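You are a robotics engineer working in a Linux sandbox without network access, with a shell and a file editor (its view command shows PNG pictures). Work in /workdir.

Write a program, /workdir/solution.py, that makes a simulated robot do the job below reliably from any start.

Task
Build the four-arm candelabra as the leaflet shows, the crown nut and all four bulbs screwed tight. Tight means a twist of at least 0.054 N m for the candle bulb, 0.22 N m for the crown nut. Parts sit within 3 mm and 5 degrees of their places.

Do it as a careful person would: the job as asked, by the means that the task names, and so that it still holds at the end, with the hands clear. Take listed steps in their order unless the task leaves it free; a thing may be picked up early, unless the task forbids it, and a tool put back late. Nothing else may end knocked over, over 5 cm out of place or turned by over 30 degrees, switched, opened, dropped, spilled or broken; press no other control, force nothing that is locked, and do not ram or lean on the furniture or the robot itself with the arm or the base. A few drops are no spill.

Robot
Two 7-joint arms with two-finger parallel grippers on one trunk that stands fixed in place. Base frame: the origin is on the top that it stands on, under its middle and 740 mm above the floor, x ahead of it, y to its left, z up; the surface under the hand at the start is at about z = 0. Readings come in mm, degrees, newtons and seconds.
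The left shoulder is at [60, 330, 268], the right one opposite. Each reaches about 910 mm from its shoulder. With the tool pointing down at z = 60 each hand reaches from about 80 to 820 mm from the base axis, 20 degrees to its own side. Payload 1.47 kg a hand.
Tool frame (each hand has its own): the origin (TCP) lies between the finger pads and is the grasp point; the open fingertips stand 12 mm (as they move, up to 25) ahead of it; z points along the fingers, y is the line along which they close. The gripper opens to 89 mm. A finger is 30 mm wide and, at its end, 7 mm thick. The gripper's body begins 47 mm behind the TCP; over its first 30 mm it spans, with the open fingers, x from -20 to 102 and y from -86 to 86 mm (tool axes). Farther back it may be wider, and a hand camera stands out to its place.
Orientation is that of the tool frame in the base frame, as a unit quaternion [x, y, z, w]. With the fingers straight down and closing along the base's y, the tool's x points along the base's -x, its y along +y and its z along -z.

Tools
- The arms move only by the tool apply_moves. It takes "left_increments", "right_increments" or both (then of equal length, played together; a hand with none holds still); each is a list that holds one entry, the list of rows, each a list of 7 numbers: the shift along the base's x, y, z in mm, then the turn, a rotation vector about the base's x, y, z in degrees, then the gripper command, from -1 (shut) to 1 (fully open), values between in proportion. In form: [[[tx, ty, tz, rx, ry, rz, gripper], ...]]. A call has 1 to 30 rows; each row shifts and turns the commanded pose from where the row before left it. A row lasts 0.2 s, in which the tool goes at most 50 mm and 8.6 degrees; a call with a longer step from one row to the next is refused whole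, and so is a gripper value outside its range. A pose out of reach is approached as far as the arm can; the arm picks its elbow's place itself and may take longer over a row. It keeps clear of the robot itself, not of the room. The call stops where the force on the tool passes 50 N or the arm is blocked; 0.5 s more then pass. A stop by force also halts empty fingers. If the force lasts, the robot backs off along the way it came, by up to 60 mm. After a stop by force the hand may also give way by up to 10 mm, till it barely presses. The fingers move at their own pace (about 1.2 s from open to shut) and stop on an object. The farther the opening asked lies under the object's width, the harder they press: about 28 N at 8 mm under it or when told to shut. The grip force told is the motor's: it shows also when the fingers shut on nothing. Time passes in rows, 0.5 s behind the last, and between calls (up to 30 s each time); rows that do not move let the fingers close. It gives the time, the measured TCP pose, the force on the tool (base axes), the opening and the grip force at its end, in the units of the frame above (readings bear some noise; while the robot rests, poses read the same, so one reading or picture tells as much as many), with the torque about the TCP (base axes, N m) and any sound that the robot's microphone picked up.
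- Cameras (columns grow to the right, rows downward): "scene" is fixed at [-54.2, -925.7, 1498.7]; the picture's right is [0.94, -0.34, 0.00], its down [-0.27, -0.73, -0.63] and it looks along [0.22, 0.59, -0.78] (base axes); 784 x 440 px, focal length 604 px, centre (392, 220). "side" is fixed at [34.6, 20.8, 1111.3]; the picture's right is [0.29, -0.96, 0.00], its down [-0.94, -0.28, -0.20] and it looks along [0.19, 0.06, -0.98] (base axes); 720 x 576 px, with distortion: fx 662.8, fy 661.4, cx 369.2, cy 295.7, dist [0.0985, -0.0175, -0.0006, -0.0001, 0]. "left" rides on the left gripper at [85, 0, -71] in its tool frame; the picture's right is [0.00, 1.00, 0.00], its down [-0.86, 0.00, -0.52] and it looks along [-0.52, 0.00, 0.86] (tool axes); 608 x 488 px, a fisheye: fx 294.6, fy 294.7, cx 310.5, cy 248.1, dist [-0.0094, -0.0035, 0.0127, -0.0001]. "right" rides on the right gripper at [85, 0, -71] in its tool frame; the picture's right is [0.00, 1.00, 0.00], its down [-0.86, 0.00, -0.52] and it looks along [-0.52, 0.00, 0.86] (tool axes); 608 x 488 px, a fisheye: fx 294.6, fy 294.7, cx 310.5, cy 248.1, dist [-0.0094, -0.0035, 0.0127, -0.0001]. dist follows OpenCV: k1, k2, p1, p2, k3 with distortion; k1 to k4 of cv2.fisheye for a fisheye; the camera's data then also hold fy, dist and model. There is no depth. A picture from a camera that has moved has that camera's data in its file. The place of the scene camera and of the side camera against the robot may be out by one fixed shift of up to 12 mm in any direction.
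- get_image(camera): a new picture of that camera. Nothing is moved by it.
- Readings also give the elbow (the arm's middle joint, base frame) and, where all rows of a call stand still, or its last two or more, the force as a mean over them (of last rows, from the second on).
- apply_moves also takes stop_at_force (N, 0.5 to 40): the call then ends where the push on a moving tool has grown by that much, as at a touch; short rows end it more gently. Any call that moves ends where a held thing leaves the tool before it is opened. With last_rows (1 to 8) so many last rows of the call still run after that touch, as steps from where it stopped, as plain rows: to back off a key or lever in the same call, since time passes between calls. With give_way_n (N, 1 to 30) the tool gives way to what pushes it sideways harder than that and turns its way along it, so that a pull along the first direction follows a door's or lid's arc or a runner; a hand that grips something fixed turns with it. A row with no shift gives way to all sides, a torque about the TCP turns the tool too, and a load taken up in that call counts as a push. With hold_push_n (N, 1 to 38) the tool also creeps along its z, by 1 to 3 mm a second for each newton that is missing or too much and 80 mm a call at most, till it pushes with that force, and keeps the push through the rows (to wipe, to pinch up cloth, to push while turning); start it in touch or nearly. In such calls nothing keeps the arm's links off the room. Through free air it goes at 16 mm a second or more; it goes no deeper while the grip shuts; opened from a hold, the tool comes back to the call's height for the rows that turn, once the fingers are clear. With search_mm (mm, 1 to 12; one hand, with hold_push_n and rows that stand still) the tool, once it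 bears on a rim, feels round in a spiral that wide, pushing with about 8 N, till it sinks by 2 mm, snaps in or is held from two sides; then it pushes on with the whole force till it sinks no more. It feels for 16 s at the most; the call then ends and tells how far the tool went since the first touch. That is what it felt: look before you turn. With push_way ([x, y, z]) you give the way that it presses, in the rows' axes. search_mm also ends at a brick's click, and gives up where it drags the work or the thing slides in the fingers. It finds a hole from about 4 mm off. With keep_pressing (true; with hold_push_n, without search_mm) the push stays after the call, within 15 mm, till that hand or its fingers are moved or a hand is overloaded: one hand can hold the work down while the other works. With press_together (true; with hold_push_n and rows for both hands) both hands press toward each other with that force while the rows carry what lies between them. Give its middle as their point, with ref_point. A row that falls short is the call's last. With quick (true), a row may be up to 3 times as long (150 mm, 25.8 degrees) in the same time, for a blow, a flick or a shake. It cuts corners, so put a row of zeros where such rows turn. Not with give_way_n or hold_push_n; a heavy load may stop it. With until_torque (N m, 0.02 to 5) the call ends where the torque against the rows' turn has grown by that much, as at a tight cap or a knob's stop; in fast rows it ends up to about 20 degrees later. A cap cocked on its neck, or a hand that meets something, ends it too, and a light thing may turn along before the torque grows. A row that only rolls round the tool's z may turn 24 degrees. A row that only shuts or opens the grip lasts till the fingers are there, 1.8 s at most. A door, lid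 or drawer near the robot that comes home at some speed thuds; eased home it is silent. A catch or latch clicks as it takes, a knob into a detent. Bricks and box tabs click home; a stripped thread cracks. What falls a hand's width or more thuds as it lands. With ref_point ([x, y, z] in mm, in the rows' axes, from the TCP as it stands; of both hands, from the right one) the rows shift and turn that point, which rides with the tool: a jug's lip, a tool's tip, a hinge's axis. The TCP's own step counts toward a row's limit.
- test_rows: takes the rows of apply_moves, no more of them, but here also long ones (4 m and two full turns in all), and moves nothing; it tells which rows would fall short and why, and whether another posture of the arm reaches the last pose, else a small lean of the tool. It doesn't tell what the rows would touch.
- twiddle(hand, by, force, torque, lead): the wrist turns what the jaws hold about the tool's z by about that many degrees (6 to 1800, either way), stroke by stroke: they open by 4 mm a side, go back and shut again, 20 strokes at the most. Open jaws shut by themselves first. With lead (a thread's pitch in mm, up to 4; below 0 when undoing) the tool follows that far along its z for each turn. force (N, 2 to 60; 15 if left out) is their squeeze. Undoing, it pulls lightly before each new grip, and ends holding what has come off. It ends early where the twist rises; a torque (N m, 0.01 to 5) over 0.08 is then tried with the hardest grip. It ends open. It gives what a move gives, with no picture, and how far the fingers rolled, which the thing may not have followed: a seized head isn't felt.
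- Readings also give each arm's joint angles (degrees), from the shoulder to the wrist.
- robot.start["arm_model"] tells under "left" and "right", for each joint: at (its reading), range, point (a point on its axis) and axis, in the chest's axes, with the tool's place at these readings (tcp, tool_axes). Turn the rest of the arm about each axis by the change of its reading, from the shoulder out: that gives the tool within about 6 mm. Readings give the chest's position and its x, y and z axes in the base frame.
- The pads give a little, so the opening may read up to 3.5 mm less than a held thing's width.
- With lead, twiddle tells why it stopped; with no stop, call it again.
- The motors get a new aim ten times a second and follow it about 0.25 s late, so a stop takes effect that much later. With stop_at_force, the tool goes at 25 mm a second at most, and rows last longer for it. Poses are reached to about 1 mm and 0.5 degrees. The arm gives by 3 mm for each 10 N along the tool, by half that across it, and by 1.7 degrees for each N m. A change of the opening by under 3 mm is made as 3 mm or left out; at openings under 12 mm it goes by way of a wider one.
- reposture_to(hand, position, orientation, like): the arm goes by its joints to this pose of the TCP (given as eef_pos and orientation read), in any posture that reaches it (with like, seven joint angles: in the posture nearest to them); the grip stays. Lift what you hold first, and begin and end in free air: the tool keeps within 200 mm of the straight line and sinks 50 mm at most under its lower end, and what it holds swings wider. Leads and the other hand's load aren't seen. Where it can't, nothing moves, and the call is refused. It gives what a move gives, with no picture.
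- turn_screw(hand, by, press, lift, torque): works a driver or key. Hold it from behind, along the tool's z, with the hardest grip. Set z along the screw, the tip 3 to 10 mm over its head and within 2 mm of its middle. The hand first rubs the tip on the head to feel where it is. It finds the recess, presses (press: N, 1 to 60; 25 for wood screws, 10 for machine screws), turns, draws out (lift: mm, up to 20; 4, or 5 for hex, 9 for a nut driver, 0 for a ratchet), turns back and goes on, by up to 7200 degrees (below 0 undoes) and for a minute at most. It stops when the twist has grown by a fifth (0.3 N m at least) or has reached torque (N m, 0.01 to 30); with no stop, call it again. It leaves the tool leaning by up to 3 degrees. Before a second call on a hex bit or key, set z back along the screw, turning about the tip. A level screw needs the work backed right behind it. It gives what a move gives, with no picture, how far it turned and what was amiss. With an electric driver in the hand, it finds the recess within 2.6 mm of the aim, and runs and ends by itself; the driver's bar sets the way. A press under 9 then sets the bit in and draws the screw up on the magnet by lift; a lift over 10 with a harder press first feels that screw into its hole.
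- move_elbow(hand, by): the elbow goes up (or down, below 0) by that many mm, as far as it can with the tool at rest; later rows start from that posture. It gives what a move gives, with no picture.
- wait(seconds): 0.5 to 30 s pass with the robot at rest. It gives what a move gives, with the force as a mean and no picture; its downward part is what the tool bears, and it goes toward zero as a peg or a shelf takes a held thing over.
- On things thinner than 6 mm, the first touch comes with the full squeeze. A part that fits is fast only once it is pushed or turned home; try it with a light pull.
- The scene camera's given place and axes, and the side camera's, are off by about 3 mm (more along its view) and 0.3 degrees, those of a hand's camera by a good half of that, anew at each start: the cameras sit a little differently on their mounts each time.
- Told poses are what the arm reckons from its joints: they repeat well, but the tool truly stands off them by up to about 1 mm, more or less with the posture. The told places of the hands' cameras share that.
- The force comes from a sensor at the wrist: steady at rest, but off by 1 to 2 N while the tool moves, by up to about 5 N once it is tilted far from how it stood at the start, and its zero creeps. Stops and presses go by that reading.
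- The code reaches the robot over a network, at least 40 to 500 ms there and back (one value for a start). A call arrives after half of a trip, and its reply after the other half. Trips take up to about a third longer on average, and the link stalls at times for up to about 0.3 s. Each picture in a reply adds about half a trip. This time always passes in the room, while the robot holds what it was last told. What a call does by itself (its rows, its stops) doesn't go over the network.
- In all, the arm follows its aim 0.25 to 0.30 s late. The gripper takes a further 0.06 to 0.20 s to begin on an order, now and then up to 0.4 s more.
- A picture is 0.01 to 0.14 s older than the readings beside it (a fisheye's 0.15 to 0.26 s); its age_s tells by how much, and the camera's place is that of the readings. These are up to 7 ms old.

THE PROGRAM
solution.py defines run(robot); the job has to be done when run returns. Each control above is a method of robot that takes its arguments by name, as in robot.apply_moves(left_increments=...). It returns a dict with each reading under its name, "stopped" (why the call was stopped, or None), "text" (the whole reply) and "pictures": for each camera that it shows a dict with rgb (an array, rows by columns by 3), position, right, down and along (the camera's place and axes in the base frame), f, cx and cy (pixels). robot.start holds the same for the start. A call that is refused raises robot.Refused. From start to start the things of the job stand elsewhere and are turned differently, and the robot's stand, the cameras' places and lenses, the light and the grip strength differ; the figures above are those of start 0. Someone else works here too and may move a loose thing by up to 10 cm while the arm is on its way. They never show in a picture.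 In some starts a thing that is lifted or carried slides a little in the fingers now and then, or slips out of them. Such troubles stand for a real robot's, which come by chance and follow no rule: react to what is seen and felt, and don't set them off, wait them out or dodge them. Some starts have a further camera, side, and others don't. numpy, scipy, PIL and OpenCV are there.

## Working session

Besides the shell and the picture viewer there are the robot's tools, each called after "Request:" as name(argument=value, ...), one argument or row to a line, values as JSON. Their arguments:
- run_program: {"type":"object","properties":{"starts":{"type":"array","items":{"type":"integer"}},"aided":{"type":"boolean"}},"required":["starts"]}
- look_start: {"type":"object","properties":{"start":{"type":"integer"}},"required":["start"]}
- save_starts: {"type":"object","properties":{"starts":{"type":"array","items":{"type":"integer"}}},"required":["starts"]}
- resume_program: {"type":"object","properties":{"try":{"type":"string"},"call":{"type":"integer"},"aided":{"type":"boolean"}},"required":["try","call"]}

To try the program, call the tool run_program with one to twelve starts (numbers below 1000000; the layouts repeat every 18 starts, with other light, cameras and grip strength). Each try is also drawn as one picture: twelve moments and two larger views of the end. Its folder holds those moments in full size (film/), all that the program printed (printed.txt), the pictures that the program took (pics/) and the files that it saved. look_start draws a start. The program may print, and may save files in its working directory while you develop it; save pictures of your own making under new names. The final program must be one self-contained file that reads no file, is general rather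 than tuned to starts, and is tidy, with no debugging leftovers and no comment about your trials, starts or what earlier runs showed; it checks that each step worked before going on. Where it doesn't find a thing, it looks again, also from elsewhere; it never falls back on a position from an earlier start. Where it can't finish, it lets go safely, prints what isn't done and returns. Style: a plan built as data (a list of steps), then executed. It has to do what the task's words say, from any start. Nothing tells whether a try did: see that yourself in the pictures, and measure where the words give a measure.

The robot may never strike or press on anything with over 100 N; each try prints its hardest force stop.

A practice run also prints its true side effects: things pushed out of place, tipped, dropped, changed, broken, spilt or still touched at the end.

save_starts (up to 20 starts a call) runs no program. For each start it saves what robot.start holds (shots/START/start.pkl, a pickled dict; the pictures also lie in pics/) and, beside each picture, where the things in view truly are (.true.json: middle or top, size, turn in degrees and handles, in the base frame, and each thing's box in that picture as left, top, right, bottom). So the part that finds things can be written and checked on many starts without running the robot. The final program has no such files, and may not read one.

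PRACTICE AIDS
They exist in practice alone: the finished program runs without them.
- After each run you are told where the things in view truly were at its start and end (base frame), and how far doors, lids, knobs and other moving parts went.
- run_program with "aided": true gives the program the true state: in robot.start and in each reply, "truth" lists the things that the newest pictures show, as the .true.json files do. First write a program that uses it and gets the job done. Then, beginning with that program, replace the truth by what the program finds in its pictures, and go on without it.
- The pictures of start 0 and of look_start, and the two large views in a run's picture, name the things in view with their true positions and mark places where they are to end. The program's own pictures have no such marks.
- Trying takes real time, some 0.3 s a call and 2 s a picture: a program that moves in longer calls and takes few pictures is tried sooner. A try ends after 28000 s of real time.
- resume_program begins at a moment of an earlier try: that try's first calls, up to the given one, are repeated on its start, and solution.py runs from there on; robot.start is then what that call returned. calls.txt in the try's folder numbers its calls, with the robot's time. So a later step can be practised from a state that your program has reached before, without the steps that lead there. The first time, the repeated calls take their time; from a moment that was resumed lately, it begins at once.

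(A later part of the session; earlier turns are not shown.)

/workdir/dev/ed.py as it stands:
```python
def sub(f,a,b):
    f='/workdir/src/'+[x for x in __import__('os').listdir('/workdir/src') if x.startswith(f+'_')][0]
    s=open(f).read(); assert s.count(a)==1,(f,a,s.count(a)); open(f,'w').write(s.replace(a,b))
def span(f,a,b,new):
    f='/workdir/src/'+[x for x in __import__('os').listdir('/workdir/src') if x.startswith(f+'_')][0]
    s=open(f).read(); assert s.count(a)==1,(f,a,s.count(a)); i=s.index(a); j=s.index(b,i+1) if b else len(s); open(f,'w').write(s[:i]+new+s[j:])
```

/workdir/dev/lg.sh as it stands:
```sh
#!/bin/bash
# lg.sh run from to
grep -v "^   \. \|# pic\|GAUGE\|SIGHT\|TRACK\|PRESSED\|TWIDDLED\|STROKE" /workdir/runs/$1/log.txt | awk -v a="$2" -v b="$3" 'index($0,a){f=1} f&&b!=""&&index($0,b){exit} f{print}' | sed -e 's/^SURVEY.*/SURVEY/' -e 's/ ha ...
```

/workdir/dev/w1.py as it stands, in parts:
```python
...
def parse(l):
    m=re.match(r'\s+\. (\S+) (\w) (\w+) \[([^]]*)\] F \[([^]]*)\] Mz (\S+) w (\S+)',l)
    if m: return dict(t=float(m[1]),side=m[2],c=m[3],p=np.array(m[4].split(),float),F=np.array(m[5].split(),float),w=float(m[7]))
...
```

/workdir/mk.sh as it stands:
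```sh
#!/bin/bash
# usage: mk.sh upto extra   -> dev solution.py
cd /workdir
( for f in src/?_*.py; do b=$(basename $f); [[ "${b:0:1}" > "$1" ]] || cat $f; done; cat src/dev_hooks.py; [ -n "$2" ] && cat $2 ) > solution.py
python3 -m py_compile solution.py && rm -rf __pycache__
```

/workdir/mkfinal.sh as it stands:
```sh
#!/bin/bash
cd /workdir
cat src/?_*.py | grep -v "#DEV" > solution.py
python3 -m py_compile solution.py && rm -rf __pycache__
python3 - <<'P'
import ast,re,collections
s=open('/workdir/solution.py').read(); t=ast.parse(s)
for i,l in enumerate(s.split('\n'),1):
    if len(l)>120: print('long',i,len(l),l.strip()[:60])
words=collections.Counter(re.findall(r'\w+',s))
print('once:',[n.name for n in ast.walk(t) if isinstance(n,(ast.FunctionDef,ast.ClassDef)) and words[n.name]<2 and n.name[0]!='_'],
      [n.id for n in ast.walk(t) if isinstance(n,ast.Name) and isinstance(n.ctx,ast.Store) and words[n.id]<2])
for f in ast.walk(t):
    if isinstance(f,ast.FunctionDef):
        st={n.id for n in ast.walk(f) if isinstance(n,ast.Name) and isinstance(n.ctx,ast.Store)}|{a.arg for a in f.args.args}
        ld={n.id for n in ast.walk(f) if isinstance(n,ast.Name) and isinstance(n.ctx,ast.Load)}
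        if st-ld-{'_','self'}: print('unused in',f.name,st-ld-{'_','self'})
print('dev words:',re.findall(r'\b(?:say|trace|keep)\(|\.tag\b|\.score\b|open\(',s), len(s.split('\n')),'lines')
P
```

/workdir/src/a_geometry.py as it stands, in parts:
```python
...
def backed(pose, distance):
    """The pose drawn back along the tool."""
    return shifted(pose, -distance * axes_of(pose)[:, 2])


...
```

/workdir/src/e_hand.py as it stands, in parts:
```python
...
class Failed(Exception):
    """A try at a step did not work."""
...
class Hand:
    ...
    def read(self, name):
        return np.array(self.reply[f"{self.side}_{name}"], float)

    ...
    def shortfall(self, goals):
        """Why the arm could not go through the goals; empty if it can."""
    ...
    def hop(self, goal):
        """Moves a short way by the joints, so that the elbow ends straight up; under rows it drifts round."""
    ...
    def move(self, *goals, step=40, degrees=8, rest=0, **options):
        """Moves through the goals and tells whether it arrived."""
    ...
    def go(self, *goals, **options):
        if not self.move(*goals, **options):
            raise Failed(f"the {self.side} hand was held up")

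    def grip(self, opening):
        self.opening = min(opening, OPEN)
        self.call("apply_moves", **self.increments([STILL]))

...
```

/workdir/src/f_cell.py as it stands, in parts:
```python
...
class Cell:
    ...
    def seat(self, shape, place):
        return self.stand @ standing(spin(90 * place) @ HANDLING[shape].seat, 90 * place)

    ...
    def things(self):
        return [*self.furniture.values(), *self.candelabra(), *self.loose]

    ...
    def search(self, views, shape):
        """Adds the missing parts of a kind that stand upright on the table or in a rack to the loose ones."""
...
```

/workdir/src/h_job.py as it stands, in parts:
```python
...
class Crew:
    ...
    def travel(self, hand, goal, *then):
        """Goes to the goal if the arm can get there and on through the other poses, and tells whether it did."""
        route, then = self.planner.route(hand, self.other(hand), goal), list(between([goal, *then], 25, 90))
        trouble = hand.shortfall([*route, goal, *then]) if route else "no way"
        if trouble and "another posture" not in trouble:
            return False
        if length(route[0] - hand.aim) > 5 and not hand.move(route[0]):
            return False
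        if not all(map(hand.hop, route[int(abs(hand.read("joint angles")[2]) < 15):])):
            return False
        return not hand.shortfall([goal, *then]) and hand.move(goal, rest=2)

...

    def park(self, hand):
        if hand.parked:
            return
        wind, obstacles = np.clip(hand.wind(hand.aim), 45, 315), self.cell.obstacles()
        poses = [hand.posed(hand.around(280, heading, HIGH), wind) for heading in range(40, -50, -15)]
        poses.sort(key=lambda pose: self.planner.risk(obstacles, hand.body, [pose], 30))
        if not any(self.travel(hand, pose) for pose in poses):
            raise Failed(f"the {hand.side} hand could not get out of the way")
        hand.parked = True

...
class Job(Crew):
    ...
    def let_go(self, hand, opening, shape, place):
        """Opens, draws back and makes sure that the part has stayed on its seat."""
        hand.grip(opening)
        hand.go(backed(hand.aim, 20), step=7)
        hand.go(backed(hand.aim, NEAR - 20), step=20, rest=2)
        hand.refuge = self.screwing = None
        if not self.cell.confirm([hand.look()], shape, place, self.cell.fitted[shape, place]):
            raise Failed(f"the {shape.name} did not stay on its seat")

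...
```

```bash
cd /workdir; L=runs/041_start18004/log.txt; m=$(grep -n "FAILED set on drip cup 4" $L | sed -n 2p | cut -d: -f1); sed -n "$((m-45)),${m}p" $L | grep -v "# pic" | cut -c1-300
```

```text
   . 1240.4 l repos [246.6 145.4 227.  220.9   0.1 -25.1] F [-0.1 -0.1 -0.3] Mz 0.0 w 48.5 j [ 44 -38 -16 151  15  74  68] {'position': [246.13081641535453, 145.30720421741353, 227.3691279353563], 'like': [np.float64(23.65560595517299), -15, 0, 130, 0, 70, 85.93523678386674], 'orientation': [0.91407
   . 1241.5 l repos [203.4  78.2 227.5 227.7  -0.  -24.9] F [-0.1 -0.5 -0.7] Mz -0.02 w 48.5 j [ 46 -39  -4 154  25  67  81] {'position': [203.55911784852685, 78.54176516054659, 227.3691279353563], 'like': [np.float64(39.21098810304972), -15, 0, 130, 0, 70, 107.95035224987987], 'orientation': [0.893
   . 1242.8 l repos [137.4  22.7 228.  234.2   0.3 -24.7] F [-0.3 -0.6  0.2] Mz -0.02 w 48.5 j [ 63 -42   0 157  27  56 103] {'position': [137.8679846042623, 22.815286238959175, 227.3691279353563], 'like': [np.float64(58.110888205170596), -15, 0, 130, 0, 70, 129.96546771589306], 'orientation': [0.86
   . 1244.3 l apply [138.   23.  227.6 234.4  -0.1 -25. ] F [ 0.2 -0.7  0. ] Mz -0.04 w 48.5 j [ 63 -41   0 157  27  56 103]  
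   GAUGE 109 drip cup 0.6 [-0.  0.  0.] [ 0.  0. -0.]
   TRACK 0.66 [0.1 0.3 0. ] -0.25
   SIGHT 0.49 [-0.7  0.1  0. ]
   . 1247.0 l apply [157.5  51.6 197.  234.2   0.3 -24.8] F [-0.2 -0.3  0. ] Mz -0.01 w 48.5 j [ 60 -43  -4 162  25  54  97]  
   GAUGE 110 drip cup 0.48 [0. 0. 0.] [-0. -0. -0.]
   SIGHT 0.57 [-0.9  0.1  0. ]
   . 1249.8 l apply [157.7  51.7 179.1 234.2   0.2 -24.8] F [ 0.  -0.2  0.1] Mz -0.01 w 48.5 j [ 60 -41  -4 164  27  50  95]  
   . 1256.5 l apply [158.2  51.5 144.  234.2   0.2 -24.8] F [-0.1 -0.4 -0.4] Mz -0.01 w 48.5 j [ 62 -36  -5 168  30  43  91] {'stop_at_force': 2.5} 
   . 1259.1 l apply [157.7  51.3 134.4 234.2   0.2 -24.9] F [-0.3 -0.3  0.6] Mz -0.02 w 48.5 j [ 63 -35  -5 168  32  40  89] {'stop_at_force': 2.5} {'stopped': "stopped in row 10 (left hand): the force on the tool changed by as much as was asked; the commanded pose now lies on the row's line, as far
   TOUCH [-0.  -0.4  1. ]
   . 1260.5 l apply [157.8  51.3 134.3 234.2   0.4 -24.9] F [-0.1 -0.3  0. ] Mz -0.01 w 68.5 j [ 63 -35  -5 168  32  40  89]  
   . 1261.7 l apply [162.6  58.6 152.6 234.2   0.3 -25. ] F [-0.2 -0.6  0.3] Mz -0.02 w 68.5 j [ 60 -39  -5 167  29  46  91]  
   . 1263.2 l apply [172.3  72.8 189.  234.2   0.4 -24.9] F [-0.5 -0.4 -0.1] Mz 0.0 w 68.5 j [ 56 -45  -6 164  24  55  92]  
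   STAYED drip cup 0.71 0.69 [0.9 1.1 0.5]
STEP set on drip cup 4 0
TAKE drip cup left [457.2 370.3   7. ] [463.7 370.1  28.6 178.7  -0.  -25. ] Grip(point=array([-3.6, -1. ,  4.8]), width=np.float64(48.01580399060032), floor=0, yaws=(0,), push=0, spare=10)
   . 1265.5 l apply [172.2  72.8 188.8 234.1   0.2 -24.9] F [-0.2 -0.5 -0.1] Mz -0.02 w 58.5 j [ 56 -45  -6 164  24  55  92]  
   . 1266.9 l apply [175.7  64.9 188.4 234.1   0.2 -24.9] F [-0.1  0.   0.2] Mz -0.01 w 58.5 j [ 56 -42  -6 163  25  54  92]  
   . 1268.3 l repos [253.5  81.3 188.2 223.    0.5 -24.9] F [0.2 0.  0. ] Mz -0.02 w 58.5 j [ 54 -27 -17 151  20  60  72] {'position': [253.36045401938517, 81.04109478562563, 188.79545691638626], 'like': [np.float64(33.39801567613346), -15, 0, 130, 0, 70, 95.29466170444215], 'orientation': [0.908083
   . 1269.7 l repos [336.4 115.4 188.4 212.1   0.3 -25. ] F [-0.1 -0.4  0.2] Mz -0.03 w 58.5 j [ 38 -11 -13 135  20  70  48] {'position': [335.75929120302135, 115.48264168575716, 188.79545691638626], 'like': [np.float64(23.576762374735782), -15, 0, 130, 0, 70, 69.91735444299314], 'orientation': [0.9
   . 1271.0 l repos [412.3 176.5 188.6 200.7   0.1 -25.3] F [ 0.2 -0.5  0. ] Mz -0.03 w 58.5 j [ 33   2 -19 120  15  79  30] {'position': [411.4567342121679, 176.47670691773536, 188.79545691638626], 'like': [np.float64(14.48466567522851), -15, 0, 130, 0, 70, 44.540047181544196], 'orientation': [0.96
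   . 1272.4 l repos [472.7 262.4 189.5 189.8   0.1 -25. ] F [-0.1 -0.3  0.1] Mz -0.03 w 58.5 j [  7  12  -1 107   7  85  13] {'position': [472.17805490242046, 262.39494460908736, 188.79545691638626], 'like': [np.float64(5.50586572673919), -15, 0, 130, 0, 70, 19.16273992009522], 'orientation': [0.972
   . 1274.5 l repos [510.  368.4 189.1 178.8   0.1 -25.1] F [-0.1 -0.6  0.6] Mz -0.06 w 58.5 j [-4 19  0 97 -2 89 -4] {'position': [510.1571318537481, 369.11564871164455, 188.79545691638626], 'like': [np.float64(-3.78751516139904), -15, 0, 130, 0, 70, -6.2145673413537565], 'orientation': [0.97623678
   . 1277.0 l apply [510.2 369.3 128.4 178.9   0.1 -25.1] F [-0.2  0.   0.2] Mz -0.01 w 58.5 j [ -4  23   0 102  -2  80  -4]  
   MEASURE 0.61 [458.1 370.7  14. ] [-21.5 178.7   0. ]
   . 1278.9 l apply [490.3 370.2  83.3 178.9   0.1 -25.1] F [-0.2 -0.1  0.4] Mz -0.02 w 58.5 j [ -4  23   0 110  -2  72  -4]  
   MEASURE 0.6 [458.  370.5  14. ] [-21.7 178.7   0. ]
   . 1282.9 l apply [464.3 370.   28.3 178.9   0.1 -25.1] F [-0.2 -0.8  0.1] Mz -0.06 w 58.5 j [ -4  25   0 117  -2  62  -4] {'stop_at_force': 6} 
   . 1285.1 l apply [466.5 369.9  31.4 178.7  -0.3 -24.6] F [ 1.3 -0.7  3.8] Mz -0.06 w 46.8 j [ -4  25   0 118  -3  62  -4]  
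   . 1286.6 l apply [464.9 370.   51.9 178.7  -0.3 -24.8] F [-0.2 -0.3  0.1] Mz -0.04 w 5.5 j [ -4  22   0 117  -3  65  -4] {'stop_at_force': 12} {'stopped': 'stopped in row 6 (left hand): the held thing left the tool; the commanded pose is now the measured one'}
   . 1287.5 l apply [464.5 370.   51.8 178.8  -0.2 -25. ] F [-0.1 -0.4 -0.4] Mz -0.04 w 0.0 j [ -4  22   0 117  -3  65  -4]  
FAILED set on drip cup 4 the drip cup slipped out of the fingers
   . 1288.8 l apply [464.5 370.   51.7 178.8  -0.2 -25. ] F [-0.3 -0.3 -0.3] Mz -0.03 w 20.0 j [ -4  22   0 117  -3  65  -4]  
   . 1290.1 l apply [490.1 370.2  83.  178.8  -0.2 -25. ] F [-0.2 -0.5  0.3] Mz -0.05 w 20.0 j [ -4  23   0 110  -2  72  -4]  
   . 1291.9 l apply [490.3 370.4  83.4 178.8  -0.2 -24.8] F [-0.3 -0.7  0.1] Mz -0.06 w 88.8 j [ -4  23   0 110  -2  72  -4]  
   . 1292.8 r apply [ 274.2 -509.6  329.9 -329.9    0.2    0.2] F [-0.5  0.3  0. ] Mz -0.02 w 88.8 j [-40 -39   0 134   0  85 110]  
FAILED set on drip cup 4 the left hand could not get out of the way
```

```bash
cd /workdir; ls runs/041_start18002 runs/041_start18002/film; tail -5 runs/041_start18002/calls.txt | cut -c1-200; grep -n "twiddle" runs/041_start18002/calls.txt | tail -5 | cut -c1-200; L=runs/041_start18002/log.txt;  grep "would meet the other arm" $L | head -3 | cut -c1-420; grep -c "would meet the other" runs/04[01]*/log.txt runs/03[78]*/log.txt | grep -v ":0"
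```

```text
runs/041_start18002:
calls.txt
film
film.png
log.txt
pics
printed.txt
shots.pkl
solution.py

runs/041_start18002/film:
00_0s.png
01_72s.png
02_120s.png
03_248s.png
04_398s.png
05_686s.png
06_846s.png
07_1177s.png
08_1449s.png
09_1993s.png
10_2468s.png
11_2829s.png
1515 2825.1 s apply_moves
1516 2825.5 s test_rows
1517 2826.8 s apply_moves
1518 2827.2 s test_rows
1519 2828.5 s apply_moves
1202:1202 2325.5 s twiddle
1244:1244 2468.2 s twiddle
1245:1245 2533.5 s twiddle
1246:1246 2580.3 s twiddle
1247:1247 2593.1 s twiddle
   . 2596.7 r apply [224.8 149.5 191.3 -25.8  -0.4  -0.9] F [ 1.7  0.  -1.1] Mz 0.01 w 55.2 j [ 36  12  37 111  -9  60 -76]  {'right hand out of reach, approached as far as the arm can': 'row 5 (row 5: the arm would meet the other arm; short by 0.0 mm and 9.0 degrees)'}
   . 2599.7 r apply [224.8 149.5 192.9 -25.7  -0.4  -0.9] F [ 1.9  0.2 -0.8] Mz 0.01 w 75.2 j [ 36  12  37 111  -9  60 -77]  {'right hand out of reach, approached as far as the arm can': 'row 1 (row 1: the arm would meet the other arm; short by 10.0 mm and 0.0 degrees)'}
   unreachable right [ 210.  -589.8  330.  -350.     0.    20. ] right hand would fall short: row 1 (row 1: the arm would meet the other arm; short by 137.0 mm and 0.0 degrees; another posture of the arm reaches the last pose)
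runs/041_start18002/log.txt:250
runs/037_start9012/log.txt:2
```

View /workdir/runs/041_start18002/film.png

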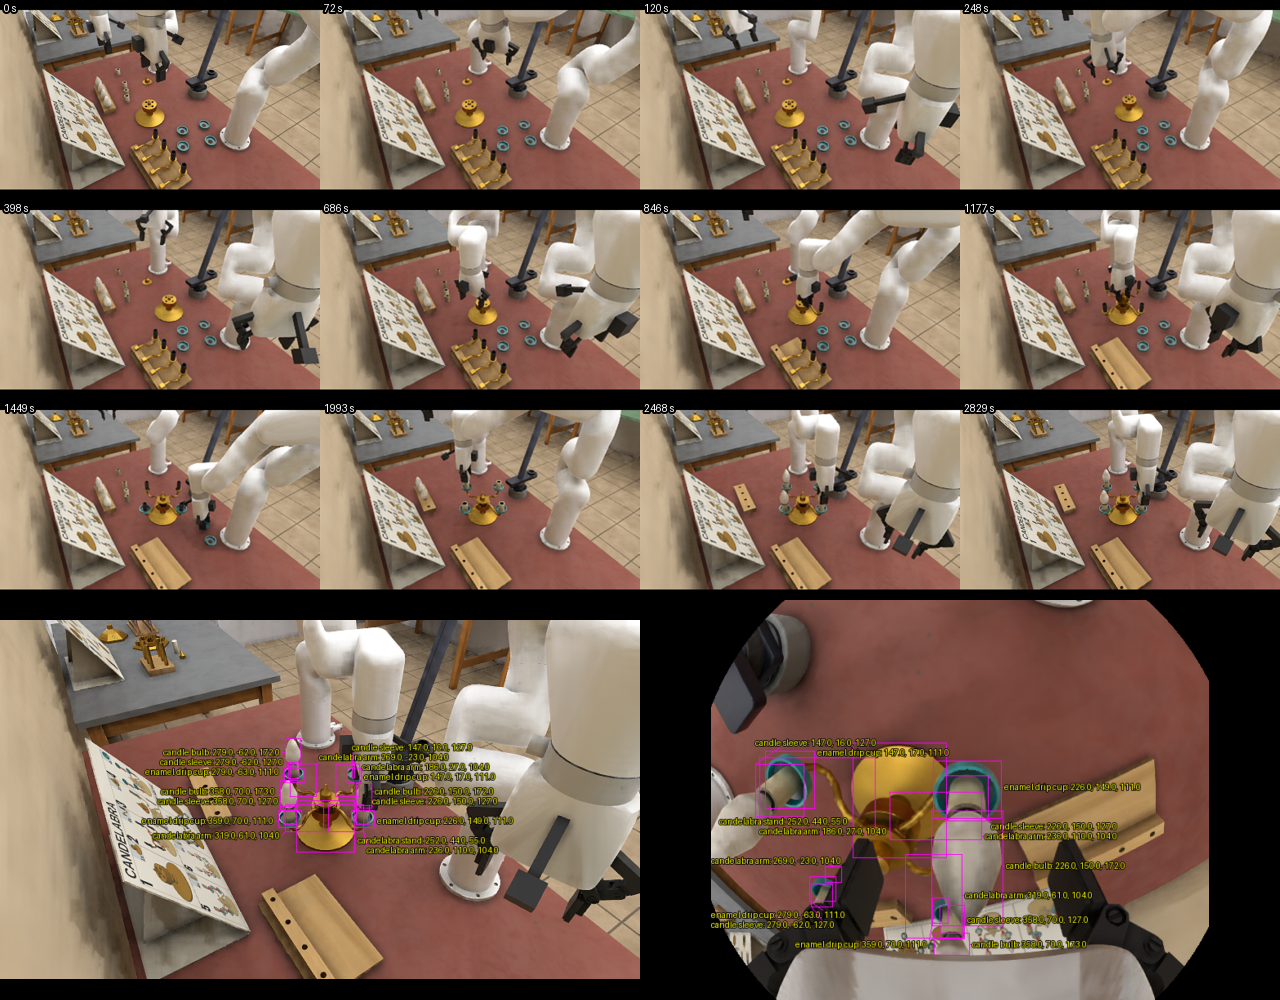

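```bash
cd /workdir; dev/lg.sh 041_start18004 "STEP set on drip cup 1" "STEP set on drip cup 4 1" 190 | head -70; grep -n "drip cup\|CUP" src/b_shapes.py
```

```text
STEP set on drip cup 1 0
TAKE drip cup left [209.9 198.7   7. ] [210.3 198.9  28.8  15.    0.   15. ] 
   MEASURE 0.94 [210.1 199.1   0. ] [0. 0. 0.]
   MEASURE 0.86 [210.1 199.2   0. ] [0.  0.  0.1]
SET drip cup 0 [361.9 -27.4 132.6   9.1   0.1  15. ]
FAILED set on drip cup 1 the drip cup slipped out of the fingers
SURVEY
STEP set on drip cup 1 1
TAKE drip cup left [114.2 484.4   7. ] [114.3 484.9  28.8 255.   -0.  -15. ] 
   MEASURE 0.85 [114.4 485.    0. ] [ 0.  0. -0.]
   MEASURE 0.84 [114.4 484.8   0. ] [ 0.  0. -0.]
SET drip cup 0 [360.7 -27.5 132.5   9.1  -0.1 -15. ]
FAILED set on drip cup 1 the drip cup slipped out of the fingers
   STAYED drip cup 0.0 0.0 [0.7 0.1 0.1]
   STAYED drip cup 0.0 0.0 [ 0.1 -0.4 -0.2]
   STAYED drip cup 0.0 0.0 [0.3 0.4 0.1]
   STAYED drip cup 0.02 0.0 [-1.5  2.1 -0.9]
   TRACES drip cup [155   0]
   LOCATE drip cup 0.92 [457.3 369.9   7.5] 178.96 0.12
SURVEY
STEP set on drip cup 1 2
TAKE drip cup left [129.2 220.6   7. ] [129.8 219.7  30.1 119.9   0.  -25. ] 
   MEASURE 0.85 [129.8 220.3   0. ] [ 0.   0.  -0.1]
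   MEASURE 0.79 [129.6 220.4   0. ] [ 0.   0.  -0.1]
FAILED set on drip cup 1 the drip cup slipped out of the fingers
SURVEY
STEP set on drip cup 1 3
TAKE drip cup left [150.  183.1   7. ] [150.5 183.   28.8 -15.    0.   15. ] 
   MEASURE 0.94 [150.2 182.9   0. ] [ 0.   0.  -0.1]
   MEASURE 0.85 [150.3 182.7   0. ] [ 0.   0.  -0.2]
SET drip cup 0 [361.6 -27.5 131.9  -5.7   0.1  15.1]
   TOUCH [ 0.  -0.5  0.3]
   STAYED drip cup 0.77 0.8 [ 1.6 -0.2 -0. ]
STEP set on drip cup 2 0
TAKE drip cup left [190.8 317.6   7. ] [191.6 316.9  30.1 135.3   0.  -25. ] 
   MEASURE 0.8 [191.6 317.4   0. ] [0.  0.  0.3]
   MEASURE 0.77 [191.4 317.7   0. ] [0.  0.  0.2]
SET drip cup 1 [296.9 111.9 133.1  84.    0.1 -25. ]
   TOUCH [ 0.4 -0.2  0.5]
   STAYED drip cup 0.67 0.82 [ 0.8  0.1 -0.5]
STEP set on drip cup 3 0
TAKE drip cup left [159.8 362.4   7. ] [160.8 362.7  30.1 195.1  -0.  -25. ] 
   MEASURE 0.85 [160.5 362.6   0. ] [0.  0.  0.1]
   MEASURE 0.75 [160.3 362.8   0. ] [0.  0.  0.1]
SET drip cup 2 [158.4  51.2 133.4 234.2   0.2 -25. ]
   TOUCH [-0.  -0.4  1. ]
   STAYED drip cup 0.71 0.69 [0.9 1.1 0.5]
STEP set on drip cup 4 0
TAKE drip cup left [457.2 370.3   7. ] [463.7 370.1  28.6 178.7  -0.  -25. ] ([-3.6, -1. ,  4.8]), (48.01580399060032), floor=0, yaws=(0,), push=0, spare=10)
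   MEASURE 0.61 [458.1 370.7  14. ] [-21.5 178.7   0. ]
   MEASURE 0.6 [458.  370.5  14. ] [-21.7 178.7   0. ]
FAILED set on drip cup 4 the drip cup slipped out of the fingers
     11 FAILED set on drip cup 4 the left hand could not get out of the way
107:CUP = Shape("drip cup", [
```

```bash
cd /workdir; sed -n 85,145p src/b_shapes.py; for r in runs/03[0-9]_start* runs/04*_start*; do [ -f $r/log.txt ] && grep -v "^   \. \|# pic\|GAUGE\|SIGHT\|TRACK\|PRESSED\|MEASURE" $r/log.txt | grep -A1 "^TAKE drip cup.*push=0" | grep -v "^--" | paste - - | sed -e 's/Grip(point=array//' -e 's/width=np.float64//' -e 's/, floor=0.*spare=10)//' | cut -c1-230 | sed "s/^/${r#runs/} /"; done | sed 's/drip cup//g' | tail -50
```

```text
        return self.frame(self.shape.middle)

    @property
    def skin(self):
        return self.frame(self.shape.skin)


SOCKET_AT, HUB_TOP, HOLDER_AT = 21, 84, 88

ARM = Shape("arm", [
    Solid(GOLD, [(0, -20.7), (4.7, -20.7), (4.7, 0), (0, 0)], oblong=1),
    Solid(GOLD, [(0, 0), (6.8, 0), (6.8, 13.3), (0, 13.3)], standing([1.2, 0, 0]), oblong=1.15),
    *tube(GOLD, 3.6, [(9, 8.3), (27, 8.7), (41, 2), (51.2, -10.2), (67.8, -16.8), (81.3, -10.7), (88, 0.5), (88, 8)]),
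    Solid(GOLD, [(0, 8), (4.5, 8), (13.9, 16.1), (13.9, 20.2), (0, 20.2)], standing([HOLDER_AT, 0, 0])),
    Solid(DARK, [(6.9, 20.2), (8.9, 20.2), (8.9, 62.1), (6.9, 62.1)], standing([HOLDER_AT, 0, 0]))])
STAND = Shape("stand", [
    Solid(GOLD, [(0, 0), (72, 0), (72, 4), (13, 21), (10, 32), (16, 42), (9, 55), (34, 55), (34, HUB_TOP),
                 (7.5, HUB_TOP), (7.5, 96), (4, 96), (4, 110), (0, 110)]),
    *[Solid(GOLD, [(5, 82), (5.1, 82), (5.1, HUB_TOP), (5, HUB_TOP)], standing(SOCKET_AT * way(90 * k)), oblong=1)
      for k in range(4)]])
NUT = Shape("crown nut", [
    Solid(GOLD, [(0, 0), (29, 0), (29, 4), (13.8, 4), (13.8, 23.6), (5.5, 32.3), (2, 46), (0, 46)])])
CUP = Shape("drip cup", [
    Solid(TEAL, [(9.7, 0), (15, 0), (23.9, 4.6), (24.1, 14), (21.4, 14), (20.6, 5.9), (14, 3.8), (9.7, 3.8)])])
SLEEVE = Shape("sleeve", [Solid(CREAM, [(9.5, 0), (12.5, 0), (12.5, 38.2), (9.5, 38.2)])])
BULB = Shape("bulb", [Solid(WHITE, [(0, 0), (4, 0), (6.4, 3), (6.4, 17), (10.7, 21), (17, 34), (17.9, 44), (17.2, 53),
                                   (12.5, 66), (8.4, 76), (2, 86), (0, 86)])])
ARM_RACK = Shape("arm rack", colour=WOOD, skin=np.vstack([box((-67, 67), (-114, 114), (10, 10), 5),
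                                                         box((32, 58), (-114, 114), (10, 36), 5)]))
BULB_RACK = Shape("bulb rack", colour=WOOD, skin=box((-30, 30), (-114, 114), (4, 24), 5))
LEAFLET = Shape("leaflet", colour=WHITE, skin=box((0, 0), (-208, 208), (0, 297), 6) @ turn([0, 27.5, 0]).T + 3 * UP)


# ---------------------------------------------------------------- the gripper

OPEN = 89.0


def fingertip(opening):
    """How far the fingertips stand ahead of the TCP."""
    return np.interp(opening, [0, 17, 44, 66, OPEN], [24.2, 24.8, 23.2, 19, 11.7])


def jaw_boxes(opening):
    """The fingers, their links and the gripper's body, as spans along the tool's x, y and z."""
    inner, tip = opening / 2, fingertip(opening)
    jaw = [((-16, 16), (inner, inner + 7.5), (tip - 42, tip)),
           ((-11, 11), (inner + 4, inner + 14), (tip - 44, tip - 7)),
           ((-16, 16), (inner + 2, inner + 30), (tip - 58, tip - 42)),
           ((-16, 16), (inner + 8, 56 + opening / 3), (-90, tip - 58)),
           ((-22, 30), (0, 20), (-100, -48)), ((-22, 32), (20, 53), (-100, -48))]
    return jaw + [(x, (-y[1], -y[0]), z) for x, y, z in jaw]


WRIST = np.vstack([box((-58, -30), (-30, 30), (-122, -82), 8), box((30, 112), (-17, 17), (-130, -66), 8),
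                   box((-38, 38), (-38, 38), (-185, -100), 12), box((-48, 48), (-48, 48), (-290, -185), 16)])


@functools.lru_cache(None)
def gripper_skin(opening):
    return np.vstack([box(*spans, 4 if spans[2][1] > 0 else 7) for spans in jaw_boxes(opening)] + [WRIST])
031_start4 TAKE  left [132.6 550.1   7. ] [133.  550.1  28.6 172.4   0.  -25. ] 54.14 ([ 0.2, -0.2,  5.1]), (48.115941225200004)	FAILED set on  4 the  could not be brought to a seat as it was held
031_start8 TAKE  left [194.1 267.6  24.2] [190.8 260.3  46.6  70.6  -0.  -45. ] 32.85 ([4.6, 0.1, 9.4]), (48.797050823761694)	FAILED set on  3 the fingers did not close on the part
041_start18004 TAKE  left [457.2 370.3   7. ] [463.7 370.1  28.6 178.7  -0.  -25. ] ([-3.6, -1. ,  4.8]), (48.01580399060032)	FAILED set on  4 the  slipped out of the fingers
```

```bash
cd /workdir; cat > dev/q1.py <<'E'
import re,glob,numpy as np,collections
rows=[]
for f in sorted(glob.glob('/workdir/runs/03[1-9]*/log.txt')+glob.glob('/workdir/runs/04*/log.txt')):
    L=open(f).read().split('\n'); take=None
    for i,l in enumerate(L):
        if l.startswith('TAKE'): take=l
        if take and "'stop_at_force': 6}" in l and i+4<len(L):
            g=lambda s:re.search(r'\[([^\]]*)\] F \[([^\]]*)\].* w ([\d.]+)',s)
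            a,b=g(l),g(L[i+1])
            if a and b:
                pa,pb=[np.array(x.group(1).split(),float) for x in (a,b)]; F=np.array(b.group(2).split(),float)
                nxt=' '.join(x for x in L[i+2:i+6] if x.startswith('FAILED'))
                rows.append((f.split('/')[-2],take.split()[1],'push=0' in take,pa,pb[2]-pa[2],F[2],float(b.group(3)),nxt[-40:]))
            take=None
print(len(rows))
for r in rows:
    if r[4]>1.0 or (r[2] and r[1]=='drip'): print(r[0],r[1],r[2],r[3],round(r[4],1),r[5],r[6],r[7])
print(collections.Counter((r[1],r[2],r[7]) for r in rows))
E
python3 dev/q1.py | cut -c1-900 | tail -40
```

```text
1315
031_start4 drip True [132.4 550.6  28.9 172.2  -0.  -25. ] 0.2 -0.2 46.4 
031_start8 drip True [ 1.890e+02  2.568e+02  4.660e+01  6.930e+01 -1.000e-01 -4.570e+01] 0.2 0.7 20.4  3 the fingers did not close on the part
037_start9011 sleeve False [ 4.075e+02 -1.156e+02  4.430e+01  5.000e-01  1.000e-01 -1.510e+01] 1.7 6.8 25.5 
037_start9011 sleeve False [ 4.073e+02 -1.158e+02  4.330e+01 -1.000e-01  0.000e+00 -1.470e+01] 1.8 6.3 25.5 
041_start18004 drip True [ 4.643e+02  3.700e+02  2.830e+01  1.789e+02  1.000e-01 -2.510e+01] 3.1 3.8 46.8  the drip cup slipped out of the fingers
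041_start18013 arm False [ 3.651e+02  2.750e+02  6.090e+01 -1.794e+02  2.000e-01  1.800e+00] 1.3 0.5 14.1 
Counter({('arm', False, ''): 301, ('bulb', False, ''): 301, ('sleeve', False, ''): 290, ('drip', False, ''): 283, ('crown', False, ''): 73, ('arm', True, ''): 19, ('sleeve', True, ''): 8, ('bulb', True, ''): 5, ('drip', False, ' the drip cup slipped out of the fingers'): 5, ('drip', False, ' 2 the fingers did not close on the part'): 4, ('sleeve', False, ' 1 the fingers did not close on the part'): 3, ('drip', False, ' 3 the fingers did not close on the part'): 3, ('arm', False, 'arm 4 the arm slipped out of the fingers'): 3, ('arm', True, 'arm 4 the arm slipped out of the fingers'): 2, ('arm', True, ' 4 the fingers did not close on the part'): 2, ('drip', True, ''): 1, ('drip', True, ' 3 the fingers did not close on the part'): 1, ('arm', False, 'arm 2 the arm slipped out of the fingers'): 1, ('sleeve', False, ' 3 the fingers did not close on the part'): 1, ('sleeve', False, ' 2 the fin
```

```bash
cd /workdir; grep -n -A4 "^def shifted\|^def backed" src/a_geometry.py; grep -n "refuge" src/*.py dev/hook*.py | cut -c1-170
```

```text
99:def shifted(pose, shift):
100-    return pose + np.r_[shift, 0, 0, 0]
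101-
102-
103-class Frame:
--
147:def backed(pose, distance):
148-    """The pose drawn back along the tool."""
149-    return shifted(pose, -distance * axes_of(pose)[:, 2])
150-
151-
src/e_hand.py:30:    aim is the pose last commanded, and refuge the point in free air from which the hand went in among the things.
src/e_hand.py:37:        self.mount, self.offsets, self.held, self.refuge, self.parked = np.zeros(6), [], None, None, False
src/h_job.py:49:        if hand.refuge is not None:
src/h_job.py:54:            refuge, hand.refuge = hand.refuge, None
src/h_job.py:55:            hand.go(np.r_[refuge, hand.aim[3:]], step=15)
src/h_job.py:153:        hand.refuge = hand.aim[:3]
src/h_job.py:201:        hand.refuge = None
src/h_job.py:265:        hand.refuge = hand.aim[:3]
src/h_job.py:282:        hand.refuge = self.screwing = None
src/h_job.py:296:            hand.refuge = hand.aim[:3]
src/h_job.py:310:                    hand.refuge = hand.aim[:3]
src/h_job.py:395:                hand.refuge = None
dev/hook_drop2.py:12:        if FUSE[0]<=0 or hand.refuge is not None and hand.aim[2]>120:
```

```bash
cd /workdir; sed -i 's/hand.refuge = hand.aim\[:3\]/hand.refuge = hand.aim/' src/h_job.py; cd dev; python3 - <<'E'
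from ed import *
sub('a',"""    return pose + np.r_[shift, 0, 0, 0]
""","""    return pose + np.r_[shift, 0, 0, 0]


def turned(pose, yaw):
    return np.r_[pose[:3], yaw, pose[4:]]
""")
sub('e',"""    aim is the pose last commanded, and refuge the point in free air from which the hand went in among the things.
""","""    aim is the pose last commanded, trail holds the poses of its last way over the table, and refuge is the pose in
    free air from which it went in among the things.
""")
sub('e',"""        self.mount, self.offsets, self.held, self.refuge, self.parked = np.zeros(6), [], None, None, False
""","""        self.mount, self.offsets = np.zeros(6), []
        self.held, self.trail, self.refuge, self.parked = None, [], None, False
""")
sub('h',"""            return False
        return not hand.shortfall([goal, *then]) and hand.move(goal, rest=2)
""","""            return False
        hand.trail = [*route, goal]
        return not hand.shortfall([goal, *then]) and hand.move(goal, rest=2)
""")
sub('h',"""    def park(self, hand):
        if hand.parked:
            return
        wind, obstacles = np.clip(hand.wind(hand.aim), 45, 315), self.cell.obstacles()
""","""    def park(self, hand):
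        \"\"\"Takes the hand out of the way; while there is no clear way from where it is, it goes back along its trail.\"\"\"
        if hand.parked:
            return
        wind, obstacles, trail = np.clip(hand.wind(hand.aim), 45, 315), self.cell.obstacles(), list(hand.trail)
""")
sub('h',"""        if not any(self.travel(hand, pose) for pose in poses):
            raise Failed(f"the {hand.side} hand could not get out of the way")
""","""        while not any(self.travel(hand, pose) for pose in poses):
            if not trail:
                raise Failed(f"the {hand.side} hand could not get out of the way")
            say("RETRACE", hand.side, trail[-1])  #DEV
            hand.hop(trail.pop())
""")
sub('h',"""            hand.go(np.r_[refuge, hand.aim[3:]], step=15)
""","""            hand.go(turned(hand.aim, refuge[3]), refuge, step=15)
""")
sub('h',"""        \"\"\"Opens, draws back and makes sure that the part has stayed on its seat.\"\"\"
        hand.grip(opening)
        hand.go(backed(hand.aim, 20), step=7)
""","""        \"\"\"Opens, draws back as it came in and makes sure that the part has stayed on its seat.\"\"\"
        hand.grip(opening)
        pose = turned(hand.aim, hand.refuge[3])
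        hand.go(pose, backed(pose, 20), step=7, degrees=15)
""")
sub('h',"""        hand.grip(opening)
        hand.go(np.r_[hand.aim[:3], yaw, hand.aim[4:]], degrees=15)
""","""        if hand.shortfall([turned(hand.aim, yaw), turned(hand.aim, yaw - 20)]):
            yaw = hand.refuge[3]
        hand.grip(opening)
        hand.go(turned(hand.aim, yaw), degrees=15)
""")
E
cd ..; grep -n "turned" src/*.py | cut -c1-150; sed -n '/^def between/,/^def /p' src/a_geometry.py
```

```text
src/a_geometry.py:4:the tool points down, is leant by the lean vector and then turned about the vertical by yaw.
src/a_geometry.py:103:def turned(pose, yaw):
src/a_geometry.py:123:        """Shifted and turned by six numbers in its own axes."""
src/a_geometry.py:159:        turned = abs(b[3] - a[3]) + length(b[4:] - a[4:])
src/a_geometry.py:160:        yield from np.linspace(a, b, 1 + int(np.ceil(max(length(b[:3] - a[:3]) / step, turned / degrees, 1))))[1:]
src/b_shapes.py:11:    """A closed profile of (radius, height) corners, outside upward, turned about the frame's z.
src/f_cell.py:229:            turned = motion.yaw * (0.3 if abs(motion.yaw) < 1.5 else 1)
src/f_cell.py:230:            self.stand = standing(motion(self.stand.p), self.stand.yaw + turned)
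src/h_job.py:60:            hand.go(turned(hand.aim, refuge[3]), refuge, step=15)
src/h_job.py:285:        pose = turned(hand.aim, hand.refuge[3])
src/h_job.py:376:        if hand.shortfall([turned(hand.aim, yaw), turned(hand.aim, yaw - 20)]):
src/h_job.py:379:        hand.go(turned(hand.aim, yaw), degrees=15)
def between(poses, step, degrees):
    """The poses from the first on through the others, no farther apart than the step and the degrees."""
    for a, b in zip(poses, poses[1:]):
        turned = abs(b[3] - a[3]) + length(b[4:] - a[4:])
        yield from np.linspace(a, b, 1 + int(np.ceil(max(length(b[:3] - a[:3]) / step, turned / degrees, 1))))[1:]


def cheapest_first(options, surcharge):
```

```bash
cd /workdir; sed -i 's/^def turned(pose, yaw)/def facing(pose, yaw)/' src/a_geometry.py; sed -i 's/turned(hand.aim/facing(hand.aim/g; s/hand.go(pose, backed(pose, 20), step=7, degrees=15)/hand.go(pose, backed(pose, 20), step=7)/' src/h_job.py; grep -n "facing" src/*.py | cut -c1-140; ./mkfinal.sh; ./mk.sh z
```

```text
src/a_geometry.py:103:def facing(pose, yaw):
src/d_vision.py:10:    facing = np.einsum("nfc,nc->nf", edges[:, 2:], sight) > 0
src/d_vision.py:11:    contour = facing[:, 0] != facing[:, 1]
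src/d_vision.py:12:    crease = facing.all(1) & (np.sum(edges[:, 2] * edges[:, 3], 1) < 0.72)
src/h_job.py:60:            hand.go(facing(hand.aim, refuge[3]), refuge, step=15)
src/h_job.py:285:        pose = facing(hand.aim, hand.refuge[3])
src/h_job.py:376:        if hand.shortfall([facing(hand.aim, yaw), facing(hand.aim, yaw - 20)]):
src/h_job.py:379:        hand.go(facing(hand.aim, yaw), degrees=15)
once: ['run'] []
dev words: [] 1803 lines
```

```bash
cd /workdir; sed -i 's/^def facing(pose, yaw)/def yawed(pose, yaw)/' src/a_geometry.py; sed -i 's/facing(hand.aim/yawed(hand.aim/g' src/h_job.py; python3 - <<'E'
import ast
s=''.join(open(f'/workdir/src/{n}').read() for n in sorted(__import__('os').listdir('/workdir/src')) if n[1]=='_')
t=ast.parse(s); top={n.name for n in t.body if isinstance(n,(ast.FunctionDef,ast.ClassDef))}
for f in ast.walk(t):
    if isinstance(f,ast.FunctionDef):
        st={n.id for n in ast.walk(f) if isinstance(n,ast.Name) and isinstance(n.ctx,ast.Store)}|{a.arg for a in f.args.args}
        if st&top: print(f.name,st&top)
E
./mkfinal.sh; ./mk.sh z; python3 -c "
for s in [18002,18004,21601,21603,21604,21606,21607,21609,21613,21614,21616,21602]: print(s,s%18,end='; ')"
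```

```text
once: ['run'] []
dev words: [] 1803 lines
18002 2; 18004 4; 21601 1; 21603 3; 21604 4; 21606 6; 21607 7; 21609 9; 21613 13; 21614 14; 21616 16; 21602 2; 
```

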